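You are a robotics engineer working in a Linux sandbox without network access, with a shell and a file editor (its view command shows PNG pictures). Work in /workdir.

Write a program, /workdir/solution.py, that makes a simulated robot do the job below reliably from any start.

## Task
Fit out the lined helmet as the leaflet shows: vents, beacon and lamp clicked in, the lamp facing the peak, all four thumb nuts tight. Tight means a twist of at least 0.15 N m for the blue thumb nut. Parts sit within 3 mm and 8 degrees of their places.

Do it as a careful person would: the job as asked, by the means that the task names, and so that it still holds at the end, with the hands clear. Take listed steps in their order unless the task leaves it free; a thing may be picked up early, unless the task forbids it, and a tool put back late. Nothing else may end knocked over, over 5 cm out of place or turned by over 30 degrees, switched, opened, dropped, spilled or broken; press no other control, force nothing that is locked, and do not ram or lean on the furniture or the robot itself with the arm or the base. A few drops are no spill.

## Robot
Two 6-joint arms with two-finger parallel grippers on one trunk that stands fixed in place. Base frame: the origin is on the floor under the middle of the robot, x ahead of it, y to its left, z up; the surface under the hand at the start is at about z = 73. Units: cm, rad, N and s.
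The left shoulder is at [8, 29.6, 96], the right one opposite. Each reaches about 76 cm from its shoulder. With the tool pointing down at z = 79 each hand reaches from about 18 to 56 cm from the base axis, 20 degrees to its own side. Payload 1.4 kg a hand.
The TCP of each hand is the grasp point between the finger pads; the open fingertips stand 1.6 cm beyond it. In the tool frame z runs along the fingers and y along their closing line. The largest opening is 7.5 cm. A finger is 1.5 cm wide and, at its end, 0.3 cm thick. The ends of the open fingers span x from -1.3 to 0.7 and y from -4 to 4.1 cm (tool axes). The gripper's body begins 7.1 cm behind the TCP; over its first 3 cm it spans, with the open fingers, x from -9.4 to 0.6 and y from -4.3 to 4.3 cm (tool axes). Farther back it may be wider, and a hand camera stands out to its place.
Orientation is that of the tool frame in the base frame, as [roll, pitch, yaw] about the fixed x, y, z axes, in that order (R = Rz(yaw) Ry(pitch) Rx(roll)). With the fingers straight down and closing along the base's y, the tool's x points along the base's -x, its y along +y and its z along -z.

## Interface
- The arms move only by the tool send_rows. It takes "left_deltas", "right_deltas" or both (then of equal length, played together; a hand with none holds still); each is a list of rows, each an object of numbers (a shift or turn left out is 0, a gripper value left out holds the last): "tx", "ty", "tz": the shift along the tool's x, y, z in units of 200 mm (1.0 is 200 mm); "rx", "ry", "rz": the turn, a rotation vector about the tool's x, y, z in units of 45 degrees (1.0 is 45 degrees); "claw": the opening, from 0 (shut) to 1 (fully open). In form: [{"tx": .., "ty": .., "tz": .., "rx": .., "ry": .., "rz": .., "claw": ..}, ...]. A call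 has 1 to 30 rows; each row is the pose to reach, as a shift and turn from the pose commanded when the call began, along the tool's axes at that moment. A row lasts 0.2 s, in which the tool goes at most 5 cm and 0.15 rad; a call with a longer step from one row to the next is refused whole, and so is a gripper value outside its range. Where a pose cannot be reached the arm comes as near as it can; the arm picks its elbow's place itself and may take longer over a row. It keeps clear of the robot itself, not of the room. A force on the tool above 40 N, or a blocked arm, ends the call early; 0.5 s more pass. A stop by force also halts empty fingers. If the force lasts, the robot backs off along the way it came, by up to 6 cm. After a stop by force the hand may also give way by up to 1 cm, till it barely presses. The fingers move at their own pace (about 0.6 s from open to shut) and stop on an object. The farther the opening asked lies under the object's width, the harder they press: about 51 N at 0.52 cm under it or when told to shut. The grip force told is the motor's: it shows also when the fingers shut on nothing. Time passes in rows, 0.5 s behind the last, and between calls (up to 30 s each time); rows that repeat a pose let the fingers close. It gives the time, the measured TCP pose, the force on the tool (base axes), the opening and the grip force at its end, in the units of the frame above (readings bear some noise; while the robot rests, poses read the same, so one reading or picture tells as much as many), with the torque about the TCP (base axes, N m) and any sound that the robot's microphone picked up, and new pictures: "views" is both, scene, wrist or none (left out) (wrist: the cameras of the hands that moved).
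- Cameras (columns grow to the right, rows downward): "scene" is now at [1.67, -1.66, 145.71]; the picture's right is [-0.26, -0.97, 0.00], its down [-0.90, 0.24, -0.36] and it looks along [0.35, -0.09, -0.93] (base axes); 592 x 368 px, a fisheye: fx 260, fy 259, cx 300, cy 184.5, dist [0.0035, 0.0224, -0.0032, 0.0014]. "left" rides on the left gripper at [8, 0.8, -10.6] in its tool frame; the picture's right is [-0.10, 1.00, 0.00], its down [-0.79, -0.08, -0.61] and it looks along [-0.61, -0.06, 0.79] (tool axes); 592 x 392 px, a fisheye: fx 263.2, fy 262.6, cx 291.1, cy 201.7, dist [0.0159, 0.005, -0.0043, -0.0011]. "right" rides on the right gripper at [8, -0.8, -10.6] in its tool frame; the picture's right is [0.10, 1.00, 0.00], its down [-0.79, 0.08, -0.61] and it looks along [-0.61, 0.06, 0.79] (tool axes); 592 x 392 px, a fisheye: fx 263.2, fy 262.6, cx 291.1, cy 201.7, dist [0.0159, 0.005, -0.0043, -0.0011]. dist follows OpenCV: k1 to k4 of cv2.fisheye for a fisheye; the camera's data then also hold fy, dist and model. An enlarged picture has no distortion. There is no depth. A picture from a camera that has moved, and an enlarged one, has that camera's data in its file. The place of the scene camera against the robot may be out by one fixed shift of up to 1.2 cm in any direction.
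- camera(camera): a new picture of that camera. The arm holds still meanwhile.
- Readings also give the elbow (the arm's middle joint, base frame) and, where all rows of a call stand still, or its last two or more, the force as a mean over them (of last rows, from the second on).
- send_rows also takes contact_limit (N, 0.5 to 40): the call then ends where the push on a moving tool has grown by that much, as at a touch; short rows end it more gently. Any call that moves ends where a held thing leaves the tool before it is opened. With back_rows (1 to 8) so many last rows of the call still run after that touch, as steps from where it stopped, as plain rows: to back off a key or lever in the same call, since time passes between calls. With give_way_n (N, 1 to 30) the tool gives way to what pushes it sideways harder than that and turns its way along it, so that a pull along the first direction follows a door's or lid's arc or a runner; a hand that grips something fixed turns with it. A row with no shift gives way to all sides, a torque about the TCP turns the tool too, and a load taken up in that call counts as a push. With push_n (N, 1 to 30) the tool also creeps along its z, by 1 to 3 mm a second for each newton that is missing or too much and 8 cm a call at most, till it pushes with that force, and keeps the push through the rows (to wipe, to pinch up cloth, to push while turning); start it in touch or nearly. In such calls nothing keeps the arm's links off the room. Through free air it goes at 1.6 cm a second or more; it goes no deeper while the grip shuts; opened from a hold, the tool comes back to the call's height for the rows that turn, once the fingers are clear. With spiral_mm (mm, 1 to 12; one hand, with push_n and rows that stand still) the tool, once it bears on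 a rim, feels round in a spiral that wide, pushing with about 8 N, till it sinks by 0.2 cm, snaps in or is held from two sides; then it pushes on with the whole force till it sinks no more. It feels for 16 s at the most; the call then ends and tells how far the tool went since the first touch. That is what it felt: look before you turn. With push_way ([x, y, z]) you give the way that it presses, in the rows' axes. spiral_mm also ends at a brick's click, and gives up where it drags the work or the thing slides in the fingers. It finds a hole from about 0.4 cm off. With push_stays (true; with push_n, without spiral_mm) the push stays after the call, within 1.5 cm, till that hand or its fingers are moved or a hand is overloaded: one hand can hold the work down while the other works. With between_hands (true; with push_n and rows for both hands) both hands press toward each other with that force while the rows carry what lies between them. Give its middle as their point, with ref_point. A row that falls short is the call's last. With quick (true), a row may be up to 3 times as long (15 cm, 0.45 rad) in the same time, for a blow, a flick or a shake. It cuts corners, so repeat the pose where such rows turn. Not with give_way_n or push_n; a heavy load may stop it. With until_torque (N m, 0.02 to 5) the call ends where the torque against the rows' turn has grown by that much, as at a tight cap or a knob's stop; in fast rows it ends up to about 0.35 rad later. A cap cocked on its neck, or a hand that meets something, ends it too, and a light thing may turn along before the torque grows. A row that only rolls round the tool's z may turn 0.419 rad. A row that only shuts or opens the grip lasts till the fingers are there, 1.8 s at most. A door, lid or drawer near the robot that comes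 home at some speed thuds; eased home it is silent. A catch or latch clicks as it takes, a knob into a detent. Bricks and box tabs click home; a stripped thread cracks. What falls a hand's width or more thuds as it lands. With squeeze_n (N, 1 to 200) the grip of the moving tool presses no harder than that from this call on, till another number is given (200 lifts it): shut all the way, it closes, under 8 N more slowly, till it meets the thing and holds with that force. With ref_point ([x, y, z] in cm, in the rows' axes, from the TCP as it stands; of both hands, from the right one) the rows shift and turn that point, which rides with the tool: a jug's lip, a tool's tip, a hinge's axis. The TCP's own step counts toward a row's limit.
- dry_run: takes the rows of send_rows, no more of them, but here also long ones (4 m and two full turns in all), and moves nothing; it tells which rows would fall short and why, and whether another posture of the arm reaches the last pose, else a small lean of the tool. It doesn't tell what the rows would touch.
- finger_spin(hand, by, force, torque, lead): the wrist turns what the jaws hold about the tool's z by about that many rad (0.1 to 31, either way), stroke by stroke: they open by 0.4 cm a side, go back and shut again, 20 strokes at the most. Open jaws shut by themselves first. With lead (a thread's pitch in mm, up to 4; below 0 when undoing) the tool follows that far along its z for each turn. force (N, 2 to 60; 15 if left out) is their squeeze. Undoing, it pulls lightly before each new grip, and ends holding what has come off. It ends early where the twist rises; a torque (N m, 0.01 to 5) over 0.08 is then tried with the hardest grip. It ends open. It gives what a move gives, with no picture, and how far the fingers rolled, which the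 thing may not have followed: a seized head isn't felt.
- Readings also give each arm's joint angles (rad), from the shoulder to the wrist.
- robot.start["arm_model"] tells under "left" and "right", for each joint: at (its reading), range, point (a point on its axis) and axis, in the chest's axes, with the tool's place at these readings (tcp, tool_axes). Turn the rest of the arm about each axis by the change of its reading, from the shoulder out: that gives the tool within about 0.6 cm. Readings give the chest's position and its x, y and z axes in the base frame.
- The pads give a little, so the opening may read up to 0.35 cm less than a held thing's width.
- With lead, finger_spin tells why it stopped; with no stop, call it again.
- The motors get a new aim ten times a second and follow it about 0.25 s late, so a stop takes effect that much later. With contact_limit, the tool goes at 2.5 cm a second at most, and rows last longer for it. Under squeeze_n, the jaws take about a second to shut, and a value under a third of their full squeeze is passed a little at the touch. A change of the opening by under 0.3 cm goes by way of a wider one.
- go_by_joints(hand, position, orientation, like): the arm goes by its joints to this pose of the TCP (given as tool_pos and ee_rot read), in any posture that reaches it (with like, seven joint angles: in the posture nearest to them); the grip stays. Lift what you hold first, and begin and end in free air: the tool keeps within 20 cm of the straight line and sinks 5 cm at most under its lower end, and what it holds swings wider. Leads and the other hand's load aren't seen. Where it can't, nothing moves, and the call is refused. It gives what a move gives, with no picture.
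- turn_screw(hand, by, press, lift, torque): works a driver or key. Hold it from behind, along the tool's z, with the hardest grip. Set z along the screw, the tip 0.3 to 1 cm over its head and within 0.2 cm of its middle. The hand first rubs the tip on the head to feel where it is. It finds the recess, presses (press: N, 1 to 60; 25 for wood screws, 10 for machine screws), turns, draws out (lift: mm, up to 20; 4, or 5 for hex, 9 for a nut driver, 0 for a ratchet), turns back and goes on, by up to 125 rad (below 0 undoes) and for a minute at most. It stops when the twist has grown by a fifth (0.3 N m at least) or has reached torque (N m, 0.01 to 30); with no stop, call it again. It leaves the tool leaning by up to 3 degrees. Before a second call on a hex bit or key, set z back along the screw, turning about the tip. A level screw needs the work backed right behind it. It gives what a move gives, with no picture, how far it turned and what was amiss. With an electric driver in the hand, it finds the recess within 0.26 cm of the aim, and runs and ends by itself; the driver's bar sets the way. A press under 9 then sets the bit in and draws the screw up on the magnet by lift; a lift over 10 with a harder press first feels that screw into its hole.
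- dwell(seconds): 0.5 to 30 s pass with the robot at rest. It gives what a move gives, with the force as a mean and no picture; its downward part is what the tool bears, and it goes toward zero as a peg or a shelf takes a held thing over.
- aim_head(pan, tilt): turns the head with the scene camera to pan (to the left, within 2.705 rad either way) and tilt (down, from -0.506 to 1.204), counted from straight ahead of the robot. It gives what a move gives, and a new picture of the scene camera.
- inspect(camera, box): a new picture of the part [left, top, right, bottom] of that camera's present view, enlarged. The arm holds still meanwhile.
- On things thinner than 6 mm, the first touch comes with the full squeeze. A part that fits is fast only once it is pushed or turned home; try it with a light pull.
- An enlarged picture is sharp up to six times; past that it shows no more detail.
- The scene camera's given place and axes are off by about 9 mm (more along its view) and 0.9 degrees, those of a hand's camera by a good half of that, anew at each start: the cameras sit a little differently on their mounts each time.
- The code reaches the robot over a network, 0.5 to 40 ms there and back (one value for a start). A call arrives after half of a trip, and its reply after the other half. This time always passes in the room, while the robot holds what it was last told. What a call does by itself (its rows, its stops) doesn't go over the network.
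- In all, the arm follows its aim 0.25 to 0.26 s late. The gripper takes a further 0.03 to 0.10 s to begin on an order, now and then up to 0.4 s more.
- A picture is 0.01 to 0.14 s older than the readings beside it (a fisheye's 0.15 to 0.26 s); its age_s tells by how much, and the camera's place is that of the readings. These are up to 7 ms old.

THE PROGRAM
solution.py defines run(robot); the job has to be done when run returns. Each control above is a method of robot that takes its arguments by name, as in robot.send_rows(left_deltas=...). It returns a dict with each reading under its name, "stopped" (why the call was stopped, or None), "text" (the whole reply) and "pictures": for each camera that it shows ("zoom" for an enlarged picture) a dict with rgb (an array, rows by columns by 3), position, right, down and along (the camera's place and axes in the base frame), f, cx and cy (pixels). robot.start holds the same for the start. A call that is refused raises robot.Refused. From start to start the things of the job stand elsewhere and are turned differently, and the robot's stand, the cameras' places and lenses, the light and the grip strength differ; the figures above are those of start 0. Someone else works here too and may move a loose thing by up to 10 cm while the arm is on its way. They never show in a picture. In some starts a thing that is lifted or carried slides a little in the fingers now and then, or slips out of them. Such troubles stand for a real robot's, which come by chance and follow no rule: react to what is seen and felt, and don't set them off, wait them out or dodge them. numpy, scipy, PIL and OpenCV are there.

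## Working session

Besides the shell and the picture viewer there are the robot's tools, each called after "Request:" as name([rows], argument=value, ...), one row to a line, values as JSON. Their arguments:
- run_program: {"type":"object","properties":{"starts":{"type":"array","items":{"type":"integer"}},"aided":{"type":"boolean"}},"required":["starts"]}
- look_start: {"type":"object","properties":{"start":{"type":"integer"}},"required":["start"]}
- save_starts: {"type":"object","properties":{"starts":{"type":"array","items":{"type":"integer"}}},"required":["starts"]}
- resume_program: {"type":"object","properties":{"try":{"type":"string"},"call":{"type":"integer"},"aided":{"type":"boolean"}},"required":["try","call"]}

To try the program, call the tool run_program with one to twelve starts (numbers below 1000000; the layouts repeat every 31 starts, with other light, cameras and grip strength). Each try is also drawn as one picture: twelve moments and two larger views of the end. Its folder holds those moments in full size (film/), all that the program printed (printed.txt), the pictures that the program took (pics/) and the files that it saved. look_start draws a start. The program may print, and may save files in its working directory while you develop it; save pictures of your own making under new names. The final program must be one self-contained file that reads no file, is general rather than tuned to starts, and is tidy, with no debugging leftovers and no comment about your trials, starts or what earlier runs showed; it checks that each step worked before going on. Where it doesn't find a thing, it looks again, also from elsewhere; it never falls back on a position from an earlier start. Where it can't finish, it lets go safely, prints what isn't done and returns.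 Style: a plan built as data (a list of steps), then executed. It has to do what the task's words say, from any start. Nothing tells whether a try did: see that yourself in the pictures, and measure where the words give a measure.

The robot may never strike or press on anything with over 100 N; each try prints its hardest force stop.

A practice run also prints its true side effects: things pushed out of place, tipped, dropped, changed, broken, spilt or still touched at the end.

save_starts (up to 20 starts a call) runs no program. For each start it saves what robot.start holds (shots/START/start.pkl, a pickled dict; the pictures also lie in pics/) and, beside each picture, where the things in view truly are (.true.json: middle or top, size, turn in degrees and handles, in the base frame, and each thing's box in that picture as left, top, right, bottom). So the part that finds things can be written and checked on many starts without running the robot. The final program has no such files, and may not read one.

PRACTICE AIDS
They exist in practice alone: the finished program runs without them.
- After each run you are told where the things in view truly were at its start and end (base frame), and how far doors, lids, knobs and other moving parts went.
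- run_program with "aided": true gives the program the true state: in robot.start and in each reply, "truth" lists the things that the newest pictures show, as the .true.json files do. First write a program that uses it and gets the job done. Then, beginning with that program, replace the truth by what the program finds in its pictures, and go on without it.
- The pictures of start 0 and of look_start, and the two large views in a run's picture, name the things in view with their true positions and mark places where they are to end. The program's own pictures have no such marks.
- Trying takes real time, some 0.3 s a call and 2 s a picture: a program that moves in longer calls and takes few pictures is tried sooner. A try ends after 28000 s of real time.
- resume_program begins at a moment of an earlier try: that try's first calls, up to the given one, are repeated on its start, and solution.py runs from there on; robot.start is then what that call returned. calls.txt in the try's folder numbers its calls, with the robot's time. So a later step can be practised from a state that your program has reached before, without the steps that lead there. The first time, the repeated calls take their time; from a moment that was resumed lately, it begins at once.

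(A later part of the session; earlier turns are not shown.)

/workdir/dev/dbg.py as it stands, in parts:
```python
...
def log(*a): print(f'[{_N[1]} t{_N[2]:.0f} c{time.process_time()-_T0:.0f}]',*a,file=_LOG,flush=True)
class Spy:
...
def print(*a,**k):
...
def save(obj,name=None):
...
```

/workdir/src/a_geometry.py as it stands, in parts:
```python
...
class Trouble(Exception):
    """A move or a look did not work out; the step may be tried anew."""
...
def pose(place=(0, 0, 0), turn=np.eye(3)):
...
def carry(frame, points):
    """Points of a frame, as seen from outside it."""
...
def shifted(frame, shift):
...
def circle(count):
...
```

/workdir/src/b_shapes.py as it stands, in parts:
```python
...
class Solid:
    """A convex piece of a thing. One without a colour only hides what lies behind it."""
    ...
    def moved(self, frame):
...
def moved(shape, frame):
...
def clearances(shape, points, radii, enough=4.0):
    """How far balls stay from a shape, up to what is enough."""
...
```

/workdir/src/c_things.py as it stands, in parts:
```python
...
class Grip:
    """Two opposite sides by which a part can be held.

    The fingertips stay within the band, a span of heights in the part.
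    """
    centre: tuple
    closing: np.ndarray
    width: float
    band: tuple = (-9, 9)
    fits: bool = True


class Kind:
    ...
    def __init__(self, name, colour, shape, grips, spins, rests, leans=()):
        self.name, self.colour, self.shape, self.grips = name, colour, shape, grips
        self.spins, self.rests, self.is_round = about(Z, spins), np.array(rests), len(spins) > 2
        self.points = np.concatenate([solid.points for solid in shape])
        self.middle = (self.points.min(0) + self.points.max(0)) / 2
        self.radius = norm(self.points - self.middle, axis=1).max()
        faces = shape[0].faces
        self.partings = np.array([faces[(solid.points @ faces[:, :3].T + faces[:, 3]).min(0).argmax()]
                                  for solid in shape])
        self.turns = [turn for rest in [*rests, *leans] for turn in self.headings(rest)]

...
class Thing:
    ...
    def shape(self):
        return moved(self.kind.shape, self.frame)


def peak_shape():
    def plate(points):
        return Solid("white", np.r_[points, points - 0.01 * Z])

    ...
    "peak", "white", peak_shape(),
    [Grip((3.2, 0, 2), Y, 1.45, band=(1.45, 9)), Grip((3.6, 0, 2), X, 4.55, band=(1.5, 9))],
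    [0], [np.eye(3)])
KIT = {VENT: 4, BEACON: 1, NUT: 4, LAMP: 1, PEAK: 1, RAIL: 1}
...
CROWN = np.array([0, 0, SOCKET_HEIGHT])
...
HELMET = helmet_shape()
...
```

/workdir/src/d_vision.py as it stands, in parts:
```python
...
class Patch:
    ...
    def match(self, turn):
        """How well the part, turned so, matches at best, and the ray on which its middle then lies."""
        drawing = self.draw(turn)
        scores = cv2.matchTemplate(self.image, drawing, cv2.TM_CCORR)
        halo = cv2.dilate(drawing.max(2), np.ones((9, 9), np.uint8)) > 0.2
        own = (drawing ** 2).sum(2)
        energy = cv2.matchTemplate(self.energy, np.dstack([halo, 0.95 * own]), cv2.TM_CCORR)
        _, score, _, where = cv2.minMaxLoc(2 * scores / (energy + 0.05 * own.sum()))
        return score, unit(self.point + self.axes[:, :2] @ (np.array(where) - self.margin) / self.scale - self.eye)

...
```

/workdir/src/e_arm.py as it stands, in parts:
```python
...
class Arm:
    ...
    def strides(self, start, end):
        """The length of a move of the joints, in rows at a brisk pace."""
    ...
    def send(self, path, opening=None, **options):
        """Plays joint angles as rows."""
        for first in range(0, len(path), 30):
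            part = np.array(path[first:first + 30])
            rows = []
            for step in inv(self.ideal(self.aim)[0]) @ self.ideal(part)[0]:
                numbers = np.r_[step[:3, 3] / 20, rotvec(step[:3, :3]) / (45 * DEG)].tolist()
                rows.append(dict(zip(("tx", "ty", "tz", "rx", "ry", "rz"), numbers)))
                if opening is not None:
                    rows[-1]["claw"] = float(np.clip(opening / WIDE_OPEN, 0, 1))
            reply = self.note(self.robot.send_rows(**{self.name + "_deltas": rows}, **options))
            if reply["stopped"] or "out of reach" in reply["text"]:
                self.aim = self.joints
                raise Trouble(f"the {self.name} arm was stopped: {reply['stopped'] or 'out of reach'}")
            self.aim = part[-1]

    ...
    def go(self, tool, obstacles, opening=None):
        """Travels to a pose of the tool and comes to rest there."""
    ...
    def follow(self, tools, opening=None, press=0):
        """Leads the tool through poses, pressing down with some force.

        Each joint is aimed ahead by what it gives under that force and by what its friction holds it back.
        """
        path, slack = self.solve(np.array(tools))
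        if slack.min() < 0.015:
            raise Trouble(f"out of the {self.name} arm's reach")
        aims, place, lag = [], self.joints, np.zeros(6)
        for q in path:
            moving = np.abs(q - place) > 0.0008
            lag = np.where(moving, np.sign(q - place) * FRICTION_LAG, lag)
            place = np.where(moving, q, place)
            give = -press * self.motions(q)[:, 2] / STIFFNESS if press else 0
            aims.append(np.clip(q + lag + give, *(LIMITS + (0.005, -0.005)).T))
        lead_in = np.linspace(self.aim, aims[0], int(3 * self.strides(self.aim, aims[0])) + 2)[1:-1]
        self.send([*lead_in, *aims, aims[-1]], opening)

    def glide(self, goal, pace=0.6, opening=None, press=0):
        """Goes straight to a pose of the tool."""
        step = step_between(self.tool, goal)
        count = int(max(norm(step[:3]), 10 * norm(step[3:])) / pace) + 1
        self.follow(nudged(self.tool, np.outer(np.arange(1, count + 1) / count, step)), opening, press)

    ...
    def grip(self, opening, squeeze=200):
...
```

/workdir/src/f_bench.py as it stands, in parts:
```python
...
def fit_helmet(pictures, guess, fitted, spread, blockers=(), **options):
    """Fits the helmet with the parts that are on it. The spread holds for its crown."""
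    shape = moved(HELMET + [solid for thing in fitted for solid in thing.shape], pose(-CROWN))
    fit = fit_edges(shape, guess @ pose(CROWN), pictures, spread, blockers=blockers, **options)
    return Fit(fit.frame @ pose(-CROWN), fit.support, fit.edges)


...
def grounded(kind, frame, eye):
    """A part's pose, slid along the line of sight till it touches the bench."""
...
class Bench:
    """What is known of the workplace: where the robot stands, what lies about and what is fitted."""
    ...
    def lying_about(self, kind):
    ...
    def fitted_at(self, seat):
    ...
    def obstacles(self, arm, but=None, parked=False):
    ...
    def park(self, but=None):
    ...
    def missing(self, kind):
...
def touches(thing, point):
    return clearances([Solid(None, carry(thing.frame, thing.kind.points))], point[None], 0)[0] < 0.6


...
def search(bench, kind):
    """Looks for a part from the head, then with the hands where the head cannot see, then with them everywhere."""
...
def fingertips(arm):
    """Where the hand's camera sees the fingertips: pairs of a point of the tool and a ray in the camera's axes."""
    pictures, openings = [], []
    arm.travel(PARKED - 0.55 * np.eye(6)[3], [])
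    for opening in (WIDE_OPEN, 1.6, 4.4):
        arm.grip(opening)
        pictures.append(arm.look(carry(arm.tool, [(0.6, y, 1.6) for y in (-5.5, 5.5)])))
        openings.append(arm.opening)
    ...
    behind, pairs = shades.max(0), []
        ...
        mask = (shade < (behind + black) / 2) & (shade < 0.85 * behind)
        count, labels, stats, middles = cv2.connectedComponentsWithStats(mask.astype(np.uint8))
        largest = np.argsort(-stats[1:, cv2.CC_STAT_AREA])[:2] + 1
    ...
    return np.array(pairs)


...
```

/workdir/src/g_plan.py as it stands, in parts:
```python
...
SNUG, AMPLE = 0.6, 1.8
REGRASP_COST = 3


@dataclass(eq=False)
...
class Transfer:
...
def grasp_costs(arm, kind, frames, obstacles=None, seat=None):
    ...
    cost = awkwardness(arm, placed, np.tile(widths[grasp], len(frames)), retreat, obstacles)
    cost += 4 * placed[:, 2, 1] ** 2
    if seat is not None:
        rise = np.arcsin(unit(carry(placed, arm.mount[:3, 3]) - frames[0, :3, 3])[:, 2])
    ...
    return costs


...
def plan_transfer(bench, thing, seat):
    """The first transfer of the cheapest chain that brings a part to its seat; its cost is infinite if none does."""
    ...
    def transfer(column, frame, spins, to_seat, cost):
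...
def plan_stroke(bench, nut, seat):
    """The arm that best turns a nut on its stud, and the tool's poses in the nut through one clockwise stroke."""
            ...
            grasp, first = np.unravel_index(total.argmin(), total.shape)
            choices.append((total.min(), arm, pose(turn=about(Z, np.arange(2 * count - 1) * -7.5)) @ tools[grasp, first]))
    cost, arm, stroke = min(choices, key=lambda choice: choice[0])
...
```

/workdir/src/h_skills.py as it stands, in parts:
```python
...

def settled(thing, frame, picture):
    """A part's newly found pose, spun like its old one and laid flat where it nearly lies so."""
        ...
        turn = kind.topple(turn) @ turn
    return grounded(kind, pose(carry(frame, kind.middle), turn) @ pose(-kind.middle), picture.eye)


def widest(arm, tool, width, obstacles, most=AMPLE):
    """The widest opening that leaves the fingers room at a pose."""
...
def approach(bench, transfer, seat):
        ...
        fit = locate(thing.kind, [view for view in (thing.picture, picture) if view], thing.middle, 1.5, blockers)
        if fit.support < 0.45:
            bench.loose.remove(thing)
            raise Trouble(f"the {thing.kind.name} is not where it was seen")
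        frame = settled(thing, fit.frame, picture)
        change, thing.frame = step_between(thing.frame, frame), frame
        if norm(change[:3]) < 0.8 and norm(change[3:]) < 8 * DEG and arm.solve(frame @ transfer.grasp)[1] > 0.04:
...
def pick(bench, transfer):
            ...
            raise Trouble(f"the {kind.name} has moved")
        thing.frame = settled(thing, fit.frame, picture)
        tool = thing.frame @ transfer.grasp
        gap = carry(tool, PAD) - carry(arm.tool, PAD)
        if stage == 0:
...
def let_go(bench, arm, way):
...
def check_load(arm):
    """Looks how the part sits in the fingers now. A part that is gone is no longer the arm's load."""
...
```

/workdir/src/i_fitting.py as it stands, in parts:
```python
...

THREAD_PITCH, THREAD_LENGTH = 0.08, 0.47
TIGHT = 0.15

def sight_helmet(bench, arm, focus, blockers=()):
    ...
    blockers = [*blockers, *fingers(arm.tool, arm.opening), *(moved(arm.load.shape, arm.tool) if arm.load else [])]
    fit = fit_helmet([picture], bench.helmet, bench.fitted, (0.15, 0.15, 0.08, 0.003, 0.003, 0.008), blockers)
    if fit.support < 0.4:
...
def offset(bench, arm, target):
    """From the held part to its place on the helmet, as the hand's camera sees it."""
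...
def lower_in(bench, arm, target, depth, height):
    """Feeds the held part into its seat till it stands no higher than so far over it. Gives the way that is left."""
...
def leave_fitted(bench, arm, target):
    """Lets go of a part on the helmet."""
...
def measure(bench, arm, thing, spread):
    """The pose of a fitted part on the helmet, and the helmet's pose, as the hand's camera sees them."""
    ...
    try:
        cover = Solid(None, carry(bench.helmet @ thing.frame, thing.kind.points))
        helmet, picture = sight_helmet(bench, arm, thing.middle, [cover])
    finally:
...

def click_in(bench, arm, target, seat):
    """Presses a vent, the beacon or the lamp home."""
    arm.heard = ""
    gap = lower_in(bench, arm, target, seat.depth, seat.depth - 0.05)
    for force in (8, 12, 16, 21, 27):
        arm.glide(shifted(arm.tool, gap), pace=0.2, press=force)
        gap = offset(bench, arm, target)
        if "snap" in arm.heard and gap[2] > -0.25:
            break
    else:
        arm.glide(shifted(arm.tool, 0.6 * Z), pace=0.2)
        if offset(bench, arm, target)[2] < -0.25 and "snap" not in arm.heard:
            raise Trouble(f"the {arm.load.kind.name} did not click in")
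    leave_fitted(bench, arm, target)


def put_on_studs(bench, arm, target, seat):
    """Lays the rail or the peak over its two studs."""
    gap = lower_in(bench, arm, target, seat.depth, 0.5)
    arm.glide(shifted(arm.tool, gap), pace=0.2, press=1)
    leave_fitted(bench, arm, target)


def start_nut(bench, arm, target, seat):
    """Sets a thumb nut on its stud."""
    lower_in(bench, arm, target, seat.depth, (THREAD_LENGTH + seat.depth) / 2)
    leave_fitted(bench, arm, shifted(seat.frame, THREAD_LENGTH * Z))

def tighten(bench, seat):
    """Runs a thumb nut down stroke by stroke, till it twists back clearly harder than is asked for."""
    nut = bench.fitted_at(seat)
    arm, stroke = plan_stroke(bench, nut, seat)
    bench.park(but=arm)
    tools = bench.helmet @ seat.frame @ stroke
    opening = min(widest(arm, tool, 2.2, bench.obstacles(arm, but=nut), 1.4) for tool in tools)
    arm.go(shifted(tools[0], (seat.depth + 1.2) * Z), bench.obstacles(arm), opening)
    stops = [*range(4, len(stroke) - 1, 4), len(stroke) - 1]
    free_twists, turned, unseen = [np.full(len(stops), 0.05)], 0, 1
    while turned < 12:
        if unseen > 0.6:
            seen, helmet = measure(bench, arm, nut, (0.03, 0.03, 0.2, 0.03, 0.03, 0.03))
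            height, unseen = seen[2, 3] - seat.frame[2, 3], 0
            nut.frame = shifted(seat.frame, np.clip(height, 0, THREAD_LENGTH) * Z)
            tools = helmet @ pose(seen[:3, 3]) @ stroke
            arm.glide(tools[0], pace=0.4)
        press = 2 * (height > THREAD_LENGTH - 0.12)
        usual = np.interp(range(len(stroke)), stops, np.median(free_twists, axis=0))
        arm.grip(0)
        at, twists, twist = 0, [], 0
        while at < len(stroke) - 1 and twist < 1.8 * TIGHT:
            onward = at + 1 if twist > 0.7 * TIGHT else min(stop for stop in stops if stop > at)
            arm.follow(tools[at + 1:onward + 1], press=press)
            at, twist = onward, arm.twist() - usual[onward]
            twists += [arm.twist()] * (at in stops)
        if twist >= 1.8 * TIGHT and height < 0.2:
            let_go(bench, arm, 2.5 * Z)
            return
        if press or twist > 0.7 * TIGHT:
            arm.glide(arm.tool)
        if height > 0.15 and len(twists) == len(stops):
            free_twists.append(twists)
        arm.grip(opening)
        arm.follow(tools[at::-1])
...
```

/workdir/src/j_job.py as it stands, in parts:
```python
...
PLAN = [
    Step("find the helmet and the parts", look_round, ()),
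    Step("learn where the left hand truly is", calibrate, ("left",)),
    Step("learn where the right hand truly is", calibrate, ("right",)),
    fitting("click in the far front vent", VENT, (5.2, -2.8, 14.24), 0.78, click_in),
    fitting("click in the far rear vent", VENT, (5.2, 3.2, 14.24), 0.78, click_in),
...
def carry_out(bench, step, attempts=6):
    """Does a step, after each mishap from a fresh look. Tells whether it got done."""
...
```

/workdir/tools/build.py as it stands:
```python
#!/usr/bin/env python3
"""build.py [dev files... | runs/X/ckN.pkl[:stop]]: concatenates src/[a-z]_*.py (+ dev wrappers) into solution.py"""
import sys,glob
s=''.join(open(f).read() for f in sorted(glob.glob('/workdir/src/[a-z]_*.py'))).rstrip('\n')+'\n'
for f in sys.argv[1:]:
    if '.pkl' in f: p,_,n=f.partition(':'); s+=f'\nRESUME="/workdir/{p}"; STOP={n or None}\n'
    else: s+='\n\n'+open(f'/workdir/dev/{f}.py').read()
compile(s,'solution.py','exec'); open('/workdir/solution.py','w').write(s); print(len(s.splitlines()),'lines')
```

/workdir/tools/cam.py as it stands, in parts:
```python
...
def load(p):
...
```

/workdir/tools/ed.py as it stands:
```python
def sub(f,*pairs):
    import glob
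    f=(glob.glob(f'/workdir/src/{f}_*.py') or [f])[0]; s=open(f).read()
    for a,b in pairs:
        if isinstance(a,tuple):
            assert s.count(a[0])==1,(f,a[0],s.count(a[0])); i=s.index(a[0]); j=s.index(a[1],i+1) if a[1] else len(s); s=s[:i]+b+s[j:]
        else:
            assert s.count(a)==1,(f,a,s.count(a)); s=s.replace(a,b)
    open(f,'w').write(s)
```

```bash
cd /workdir; cat > tools/lg.sh <<'E'
#!/bin/bash
# lg.sh 018_start4 [regex] [from] [to]
awk -v a=${3:-0} -v b=${4:-99999} '{n=substr($1,2)+0; if($1!~/^\[/)n=m; m=n; if(n>=a&&n<=b)print}' /workdir/runs/$1/log.txt | grep -E "${2:-PRINT|STOP|CRASH|STROKE|END|calib|FIN|thud|reach}" | sed -E 's/ t[0-9]+ c[0-9]+\]/]/; s/ +/ /g; s/\[ /[/g; s/ \]/]/g; s/([ [-])0\.([0-9])/\1.\2/g; s/thumb nut/nut/g' | cut -c1-${W:-200}
E
chmod +x tools/lg.sh; tools/lg.sh 018_start4 'PRINT|STOP|STROKE|END|calib|FIN|TEXT|measure'; tail -1 runs/018_start4/log.txt
```

```text
[67] calib left mount [-.44 -.09 .31 .05 -.41 -.57] off [-.38 -.06 .88 -3.5 -.15 -.08] shift [-1.47 .01 -.93] sag [.14 -.4 .59 .01 .35 -.2] tips 1.1 rms mm .63 deg .09
[100] calib right mount [.1 .08 .06 -.31 .26 -.61] off [-.27 -.35 1.51 -2.14 -.45 -4.1] shift [-.98 .18 -1.06] sag [.35 -1.09 .39 .03 -.19 -.18] tips .9 rms mm .77 deg .08
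[129] TEXT ['heard: snap']
[165] TEXT ['heard: snap']
[210] PRINT click in the near front vent: the helmet is not made out from the hand
[259] TEXT ['heard: snap']
[305] TEXT ['heard: snap']
[306] PRINT click in the near rear vent: the helmet is not made out from the hand
[308] TEXT ['heard: pop']
[355] TEXT ['heard: snap']
[389] TEXT ['heard: snap']
[469] STROKE left 105.0 pitch 20
[472] measure nut [0. 4.2 16.17] tilt 0 tw 
[498] measure nut [-.01 4.2 16.11] tilt 1 tw 7 6 8 10 7 7 6 4 7 4 4 7
[524] measure nut [-0. 4.2 16.04] tilt 0 tw 6 4 11 2 6 4 5 10 6 0 7 6
[547] measure nut [.01 4.2 15.97] tilt 0 tw 7 6 7 7 5 4 7 4 7 8 5 5
[570] measure nut [.01 4.2 15.9] tilt 0 tw -1 5 3 3 6 2 7 6 3 8 7 12
[593] measure nut [.01 4.2 15.83] tilt 1 tw 4 1 8 7 8 2 -1 4 11 8 4 3
[616] measure nut [-0. 4.2 15.77] tilt 1 tw 3 4 4 6 6 9 10 9 11 12 5 11
[640] END tw 5 1 10 4 9 10 8 3 6 15 31 35
[669] STROKE left 90.0 pitch 25
[673] measure nut [.05 -4.19 16.2] tilt 4 tw 
[696] measure nut [.01 -4.2 16.12] tilt 0 tw 10 5 5 7 6 4 7 8 6
[719] measure nut [.01 -4.2 16.07] tilt 0 tw 5 11 7 10 6 6 7 2 11
[742] measure nut [.02 -4.2 16.] tilt 1 tw 9 9 8 6 2 5 9 4 7
[762] measure nut [.02 -4.18 15.94] tilt 1 tw 7 6 7 7 4 7 1 5 1
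[782] measure nut [.05 -4.17 15.89] tilt 3 tw 7 5 -1 9 8 1 9 6 10
[802] measure nut [.05 -4.18 15.83] tilt 3 tw 4 6 7 2 4 8 5 3 8
[822] measure nut [.03 -4.16 15.76] tilt 3 tw 14 8 11 5 6 10 6 11 5
[842] measure nut [.04 -4.17 15.71] tilt 3 tw 5 9 8 6 5 3 7 7 12
[851] END tw 29 29 43
[862] PRINT lay the peak on its studs: the fingers missed the peak
[948] STROKE right 90.0 pitch 25
[951] measure nut [3.8 -8.98 14.65] tilt 1 tw 
[974] measure nut [3.81 -8.99 14.59] tilt 0 tw 7 10 6 5 5 4 5 7 4
[997] measure nut [3.81 -8.98 14.53] tilt 0 tw 8 8 6 6 8 7 1 9 7
[1017] measure nut [3.8 -8.98 14.47] tilt 0 tw 7 4 6 8 8 4 6 6 5
[1037] measure nut [3.81 -8.98 14.42] tilt 0 tw 5 9 5 6 5 2 6 7 7
[1057] measure nut [3.8 -8.98 14.35] tilt 0 tw 6 10 1 3 5 6 7 8 5
[1077] measure nut [3.8 -8.98 14.29] tilt 0 tw 11 7 8 7 8 5 6 7 4
[1097] measure nut [3.79 -8.98 14.22] tilt 0 tw 9 3 4 8 5 1 9 0 5
[1117] END tw 3 5 3 4 8 5 3 -3 9
[1117] PRINT tighten the peak's far nut: the helmet is not made out from the hand
[1127] STROKE right 90.0 pitch 25
[1130] measure nut [3.78 -8.99 14.18] tilt 0 tw 
[1140] END tw 24 27 30 40
[1168] STROKE left 105.0 pitch 25
[1172] measure nut [-3.78 -9.03 14.7] tilt 1 tw 
[1198] measure nut [-3.79 -9.01 14.61] tilt 0 tw 5 11 5 7 12 6 6 8 13 6 10 10
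[1224] measure nut [-3.78 -9.02 14.55] tilt 1 tw 9 7 9 7 5 8 12 4 6 6 8 8
[1247] measure nut [-3.79 -9.02 14.48] tilt 1 tw 5 11 7 2 13 5 5 5 6 9 6 6
[1270] measure nut [-3.78 -9.02 14.41] tilt 1 tw 9 9 10 2 9 4 6 5 10 6 4 4
[1293] measure nut [-3.79 -9.02 14.34] tilt 0 tw 8 9 3 -4 6 9 9 10 8 7 4 5
[1316] measure nut [-3.78 -9.02 14.28] tilt 1 tw 7 13 8 6 7 8 8 7 5 5 7 3
[1340] END tw 5 8 9 6 5 5 1 10 5 15 27 50
[1367] TEXT ['heard: snap']
[1378] FIN
[1378 t2064 c76] FIN
```

View /workdir/runs/018_start4/film.png

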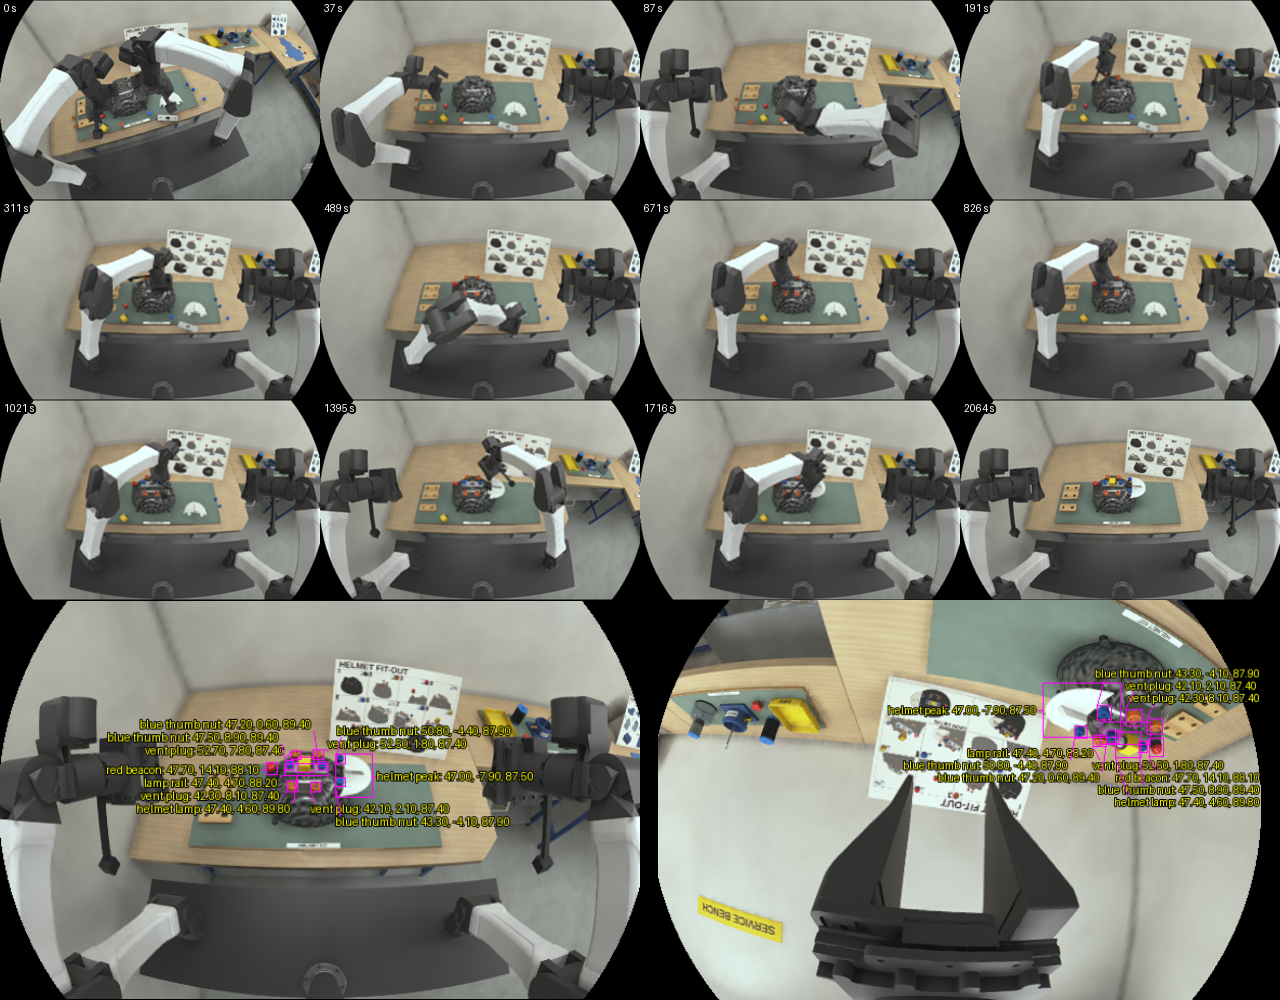

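```bash
cd /workdir; tools/lg.sh 018_start4 . 198 210;echo;  tools/lg.sh 018_start4 . 296 310; echo; tools/lg.sh 018_start4 . 851 862; tools/lg.sh 018_start4 helmet 1070 1130
```

```text
[198] helmet [0. 0. -.05 -.13 .01 -0.] sup .93 n426 o78
[198] offset [.05 -.02 -.95] F [-.1 1.2 .7]
[199] inch [-.07 .06 -.52] got [.1 -.02 -.21]
[200] helmet [.06 -.03 -.01 -.14 -.04 -.07] sup .92 n417 o79
[200] offset [-0. -.03 -.69] F [-3.1 2.1 .5]
[202] helmet [0. .12 -.01 -.11 -.04 .14] sup .92 n415 o80
[202] offset [-.01 -.03 -.55] F [3.1 -1.3 5.4]
[204] helmet [0. .1 -.15 .06 .08 -.04] sup .93 n392 o81
[204] offset [-0. -.03 -.16] F [-.2 -.8 10.1]
[206] helmet [-.08 -.05 -.19 .12 .14 -.05] sup .93 n397 o82
[206] offset [0. -.04 -.15] F [.1 .1 14.1]
[208] helmet [.01 .03 -.12 .22 .08 -.09] sup .93 n393 o83
[208] offset [0. -.03 -.14] F [-1.5 .4 17.1]
[210] helmet [-.13 .17 -.04 0. -.05 -.39] sup .39 n353 o84
[210] PRINT click in the near front vent: the helmet is not made out from the hand

[296] helmet [-0. .01 -.03 -.09 -.14 -.01] sup .92 n491 o112
[296] offset [.05 -.05 -1.] F [-1.7 .1 -.4]
[297] inch [.09 -.08 0.] got [.06 -.03 -.05]
[298] helmet [-.02 .02 -.09 -.08 -.11 0.] sup .92 n489 o113
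[298] offset [-.02 -0. -1.] F [.6 -.8 -.4]
[299] inch [-.1 .06 -.57] got [-.03 -.03 -.33]
[300] helmet [-.02 -.06 -.09 -.05 -.1 -.08] sup .91 n482 o114
[300] offset [-.01 -.02 -.68] F [-8. 6.4 -1.1]
[302] helmet [.06 .08 -.07 -.09 -.11 .17] sup .91 n473 o115
[302] offset [-.01 -.02 -.6] F [.2 .2 4.6]
[304] helmet [-.01 .05 -.16 -0. -.05 .01] sup .90 n461 o116
[304] offset [-.01 -.02 -.37] F [-.7 .3 10.5]
[305] TEXT ['heard: snap']
[306] helmet [-.06 .2 .03 -0. -.04 .2] sup .31 n435 o117
[306] PRINT click in the near rear vent: the helmet is not made out from the hand
[308] TEXT ['heard: pop']
[310] refit [-0. -0. 0. -.05 .02 0.] sup .89 n217 o118

[851] END tw 29 29 43
[851] STEP lay the peak on its studs
[851] PLAN peak [-8.27 -24.7 2.74] tilt 1 yaw -6 right w4.55 cost .1 pitch 15->15 seat peak [0. -12.7 14.47] tilt 0 yaw -90
[855] locate peak [-8.69 -24.75 2.5] tilt 1 yaw -6 sup .84 n178 o219
[857] refit [.04 .15 -.11 -.3 -.61 -.17] sup .82 n180 o220
[859] refit [-.06 .17 -.13 -.26 -.53 .17] sup .81 n187 o221
[860] grip [0] {'squeeze': 12} 4.94
[861] grip [0] {} 4.81
[862] grip [6.4] {} 6.32
[862] PRINT lay the peak on its studs: the fingers missed the peak
[1077] helmet [-.01 .06 -.06 -.11 -.17 .19] sup .79 n661 o267
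[1097] helmet [.15 .03 .05 .17 -.03 .21] sup .80 n644 o269
[1117] helmet [-.02 -.03 -.15 -.03 -.03 .28] sup .30 n657 o271
[1117] PRINT tighten the peak's far nut: the helmet is not made out from the hand
[1124] helmet [-.1 -.2 0. -0. -.03 .39] sup .89 n896 o272
[1130] helmet [-.14 .2 -.05 -.07 -.18 .27] sup .84 n706 o273
```

```bash
cd /workdir && R=runs/018_start4; python3 tools/mont.py tmp/m.jpg 4 400 $R/o{083,084,117,271,219,221}.jpg; tools/lg.sh 018_start4 'PLAN p|locate p|refit|grip|offset' 863 925
```

```text
[873] locate peak [-8.43 -24.65 2.75] tilt 1 yaw -6 sup .82 n172 o223
[873] PLAN peak [-8.42 -24.65 2.74] tilt 1 yaw -6 right w4.55 cost .1 pitch 15->15 seat peak [0. -12.7 14.47] tilt 0 yaw -90
[876] locate peak [-8.75 -24.63 2.53] tilt 1 yaw -6 sup .85 n179 o224
[878] refit [-.14 .08 -.16 -.37 -.44 -.07] sup .83 n180 o225
[880] refit [-.03 .14 -.18 -.33 -.5 -.02] sup .81 n187 o226
[882] refit [-.03 .15 -.18 -.37 -.47 .01] sup .81 n185 o227
[883] grip [0] {'squeeze': 12} 4.89
[884] grip [0] {} 4.71
[886] refit [.07 .05 -.06 -.24 1.92 1.05] sup .61 n170 o228
[886] refit [.11 .04 -.02 -1.06 1.53 1.66] sup .62 n167 o229
[889] refit [-.04 .02 .12 -.08 -.35 .3] sup .56 n167 o230
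[889] refit [-.07 .08 .49 -2.96 -1.75 1.58] sup .71 n165 o231
[891] offset [.04 .09 -2.5] F [-3.7 -3.8 -2.7]
[893] offset [-.21 -.22 -2.39] F [2. 1.4 .2]
[895] offset [-.11 -.09 -2.38] F [-.8 -.7 -.9]
[897] offset [-.1 -.09 -2.36] F [2.6 .8 .2]
[899] offset [-.09 -.09 -2.36] F [1.7 .5 .4]
[901] offset [.01 .04 -1.88] F [-2.8 -2.3 -1.8]
[903] offset [.04 .07 -.92] F [.6 .7 .5]
[905] offset [.05 .08 -.01] F [1.2 -.3 2.1]
[908] grip [5.1] {} 5.07
[909] grip [6.7] {} 6.68
[915] refit [-.14 -.14 -.08 .6 .2 -.59] sup .79 n130 o241
[917] refit [.05 .27 -.05 -.69 -.56 -.4] sup .76 n125 o242
[919] refit [.01 .07 -.02 -.74 -.39 -.38] sup .76 n124 o243
[920] grip [0] {'squeeze': 12} 2.13
[921] grip [0] {} 2.08
[923] refit [-.22 .02 .23 .01 .29 0.] sup .85 n116 o244
```

View /workdir/tmp/m.jpg

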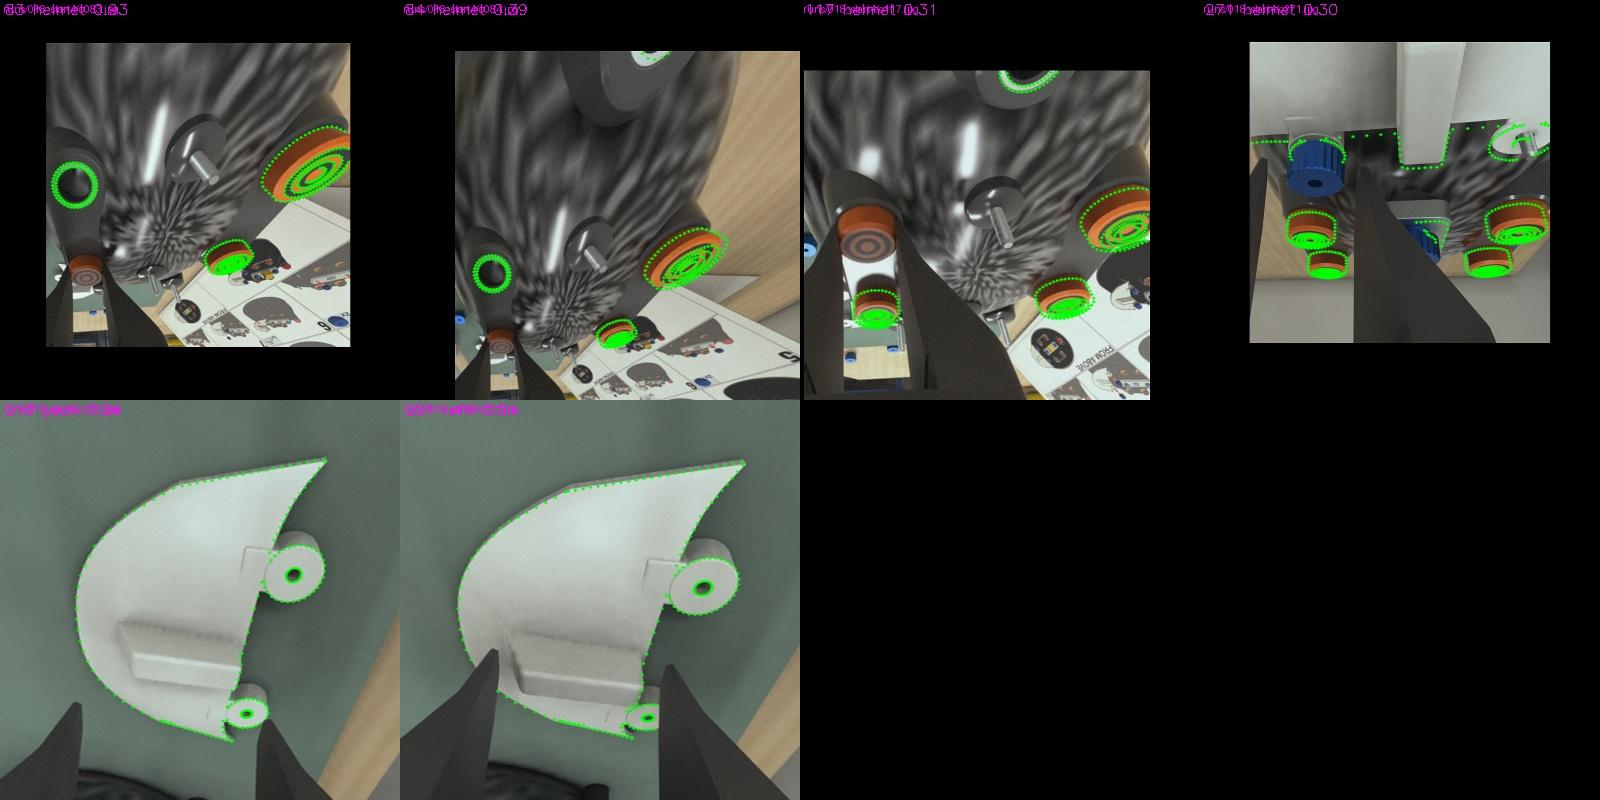

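```bash
cd /workdir && python3 - <<'E'
import sys; sys.path.insert(0,'tools')
from ed import sub
sub('c',("    fits: bool = True\n","    fits: bool = True\n    cost: float = 0\n"),
("Grip((3.6, 0, 2), X, 4.55, band=(1.5, 9))","Grip((3.75, 0, 2), X, 4.9, band=(1.5, 9), cost=2.5)"))
sub('d',("(energy + 0.05 * own.sum())","(energy + 0.05 * own.sum() + 1e-3)"))
sub('g',("    cost += 4 * placed[:, 2, 1] ** 2\n","    cost += 4 * placed[:, 2, 1] ** 2 + np.tile(np.array([grip.cost for grip in grips])[grasp], len(frames))\n"))
sub('e',("int(3 * self.strides(self.aim, aims[0])) + 2)","int(self.strides(self.aim, aims[0]) / 1.2 + press / 3) + 2)"),
('''        """Plays joint angles as rows."""
''','''        """Plays joint angles as rows, with more rows between them where they are far apart."""
        path = [q for start, end in zip([self.aim, *path], path)
                for q in np.linspace(start, end, int(self.strides(start, end) / 1.22) + 2)[1:]]
'''),
(("        lead_in = ","    def glide"),'''        self.send([*np.linspace(self.aim, aims[0], int(press / 3) + 2)[1:-1], *aims, aims[-1]], opening)

'''))
sub('f',('''    """Fits the helmet with the parts that are on it. The spread holds for its crown."""
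    shape = moved(HELMET + [solid for thing in fitted for solid in thing.shape], pose(-CROWN))
''','''    """Fits the helmet with those of its parts that have no play. The spread holds for its crown."""
    shape = moved(HELMET + [solid for thing in fitted if thing.kind.is_round for solid in thing.shape], pose(-CROWN))
    blockers = [*blockers, *(thing.hull.moved(guess) for thing in fitted if not thing.kind.is_round)]
'''),
("    return clearances([Solid(None, carry(thing.frame, thing.kind.points))], point[None], 0)[0] < 0.6","    return clearances([thing.hull], point[None], 0)[0] < 0.6"),
("        count, labels, stats","        _, labels, stats"))
sub('c',("        self.middle = (self.points.min","        self.hull = Solid(None, self.points)\n        self.middle = (self.points.min"),
("        return moved(self.kind.shape, self.frame)\n","""        return moved(self.kind.shape, self.frame)

    @property
    def hull(self):
        return self.kind.hull.moved(self.frame)
"""))
sub('h',("def settled(thing, frame, picture):","def settled(thing, frame):"),
("    return grounded(kind, pose(carry(frame, kind.middle), turn) @ pose(-kind.middle), picture.eye)","    return pose(carry(frame, kind.middle), turn) @ pose(-kind.middle)"),
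("        frame = settled(thing, fit.frame, picture)\n        change","        frame = grounded(thing.kind, settled(thing, fit.frame), picture.eye)\n        change"),
("""        thing.frame = settled(thing, fit.frame, picture)
        tool = thing.frame @ transfer.grasp
""","""        frame = settled(thing, fit.frame)
        tool, thing.frame = frame @ transfer.grasp, grounded(kind, frame, picture.eye)
"""))
sub('i',("THREAD_PITCH, THREAD_LENGTH = 0.08, 0.47","THREAD_LENGTH = 0.47"),
(("    fit = fit_helmet([picture], bench.helmet, bench.fitted, (0.15","    if fit.support < 0.4"),'''    spread = np.array([0.15, 0.15, 0.1, 0.003, 0.003, 0.008])
    fit = fit_helmet([picture], bench.helmet, bench.fitted, spread, blockers)
    if fit.edges < 25:
        return bench.helmet, picture
    for shift in 0.35 * circle(7) @ picture.frame[:3, :3].T:
        if fit.support < 0.72:
            other = fit_helmet([picture], shifted(bench.helmet, shift), bench.fitted, 2 * spread, blockers)
            fit = other if other.support > fit.support + 0.08 else fit
'''),
("        cover = Solid(None, carry(bench.helmet @ thing.frame, thing.kind.points))\n",""),("[cover]","[thing.hull.moved(bench.helmet)]"),
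(("def click_in(","def put_on_studs"),'''def click_in(bench, arm, target, seat):
    """Presses a vent, the beacon or the lamp home. If it does not click, the fingers take it higher up."""
    arm.heard = ""
    gap = lower_in(bench, arm, target, seat.depth, seat.depth - 0.05)
    for forces in ((9, 13), (10, 14, 17), (12, 16, 20)):
        home = shifted(arm.tool, gap)
        for force in forces:
            if "snap" not in arm.heard:
                arm.glide(home, pace=0.2, press=force)
        arm.glide(shifted(home, (arm.tool - home)[:3, 3]))
        if "snap" in arm.heard:
            break
        arm.grip(arm.opening + 0.7)
        arm.glide(shifted(arm.tool, 0.25 * Z))
        arm.load.frame = shifted(arm.load.frame, -0.25 * arm.tool[2, :3])
        arm.grip(0)
        check_load(arm)
        gap = offset(bench, arm, target)
    else:
        arm.glide(shifted(arm.tool, 0.6 * Z), pace=0.2)
        if offset(bench, arm, target)[2] < -0.12:
            raise Trouble(f"the {arm.load.kind.name} did not click in")
    leave_fitted(bench, arm, target)


'''),
(("def tighten(",None),'''def tighten(bench, seat):
    """Runs a thumb nut down stroke by stroke, till it twists back clearly harder than is asked for."""
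    nut = bench.fitted_at(seat)
    arm, stroke = plan_stroke(bench, nut, seat)
    bench.park(but=arm)
    tools, last = bench.helmet @ seat.frame @ stroke, len(stroke) - 1
    opening = min(widest(arm, tool, 2.2, bench.obstacles(arm, but=nut), 1.4) for tool in tools)
    arm.go(shifted(tools[0], (seat.depth + 1.2) * Z), bench.obstacles(arm), opening)
    for _ in range(16):
        seen, helmet = measure(bench, arm, nut, (0.03, 0.03, 0.2, 0.03, 0.03, 0.03))
        height = seen[2, 3] - seat.frame[2, 3]
        nut.frame = shifted(seat.frame, np.clip(height, 0, THREAD_LENGTH) * Z)
        tools = helmet @ pose(seen[:3, 3]) @ stroke
        arm.glide(tools[0], pace=0.4)
        for _ in range(round(np.clip(7 * height, 0.7, 1.5) * 360 / (last * STROKE_STEP))):
            arm.grip(0)
            at, twist, press = 0, 0, 2 * (height > THREAD_LENGTH - 0.07)
            while at < last and twist < 2 * TIGHT:
                onward = min(at + (last if height > 0.22 else 4 if twist < 0.7 * TIGHT else 1), last)
                arm.follow(tools[at + 1:onward + 1], press=press)
                at, twist = onward, arm.twist() - IDLE_TWIST
            if twist >= 2 * TIGHT and height <= 0.22:
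                let_go(bench, arm, 2.5 * Z)
                return
            if press:
                arm.glide(arm.tool)
            arm.grip(opening)
            arm.follow(tools[at - 1::-1])
            if twist > 3 * TIGHT:
                break
    raise Trouble("the thumb nut does not get tight")


'''),
("TIGHT = 0.15","TIGHT, IDLE_TWIST = 0.15, 0.04"))
sub('g',("np.arange(2 * count - 1) * -7.5","np.arange(2 * count - 1) * -STROKE_STEP"),("REGRASP_COST = 3\n","REGRASP_COST = 3\nSTROKE_STEP = 7.5\n"))
E
cat > dev/t8.py <<'E'
def run(robot):
    robot=Spy(robot); b=Bench(robot)
    for step in PLAN[:3]:
        if not carry_out(b,step): return
    save((b,3))
    for k in KIT:
        try:
            while b.missing(k): log('SEARCH',k.name); search(b,k)
        except Trouble as e: print(e)
    b.park(); save((b,3))
    for k in KIT:
        s=[s.details[1] for s in PLAN[3:] if s.details[0] is k][0]
        for t in b.lying_about(k): plan_transfer(b,t,s)
    log('FIN')
E
python3 tools/lint.py; python3 tools/build.py dbg t8
```

```text
11 long lines
1872 lines
```

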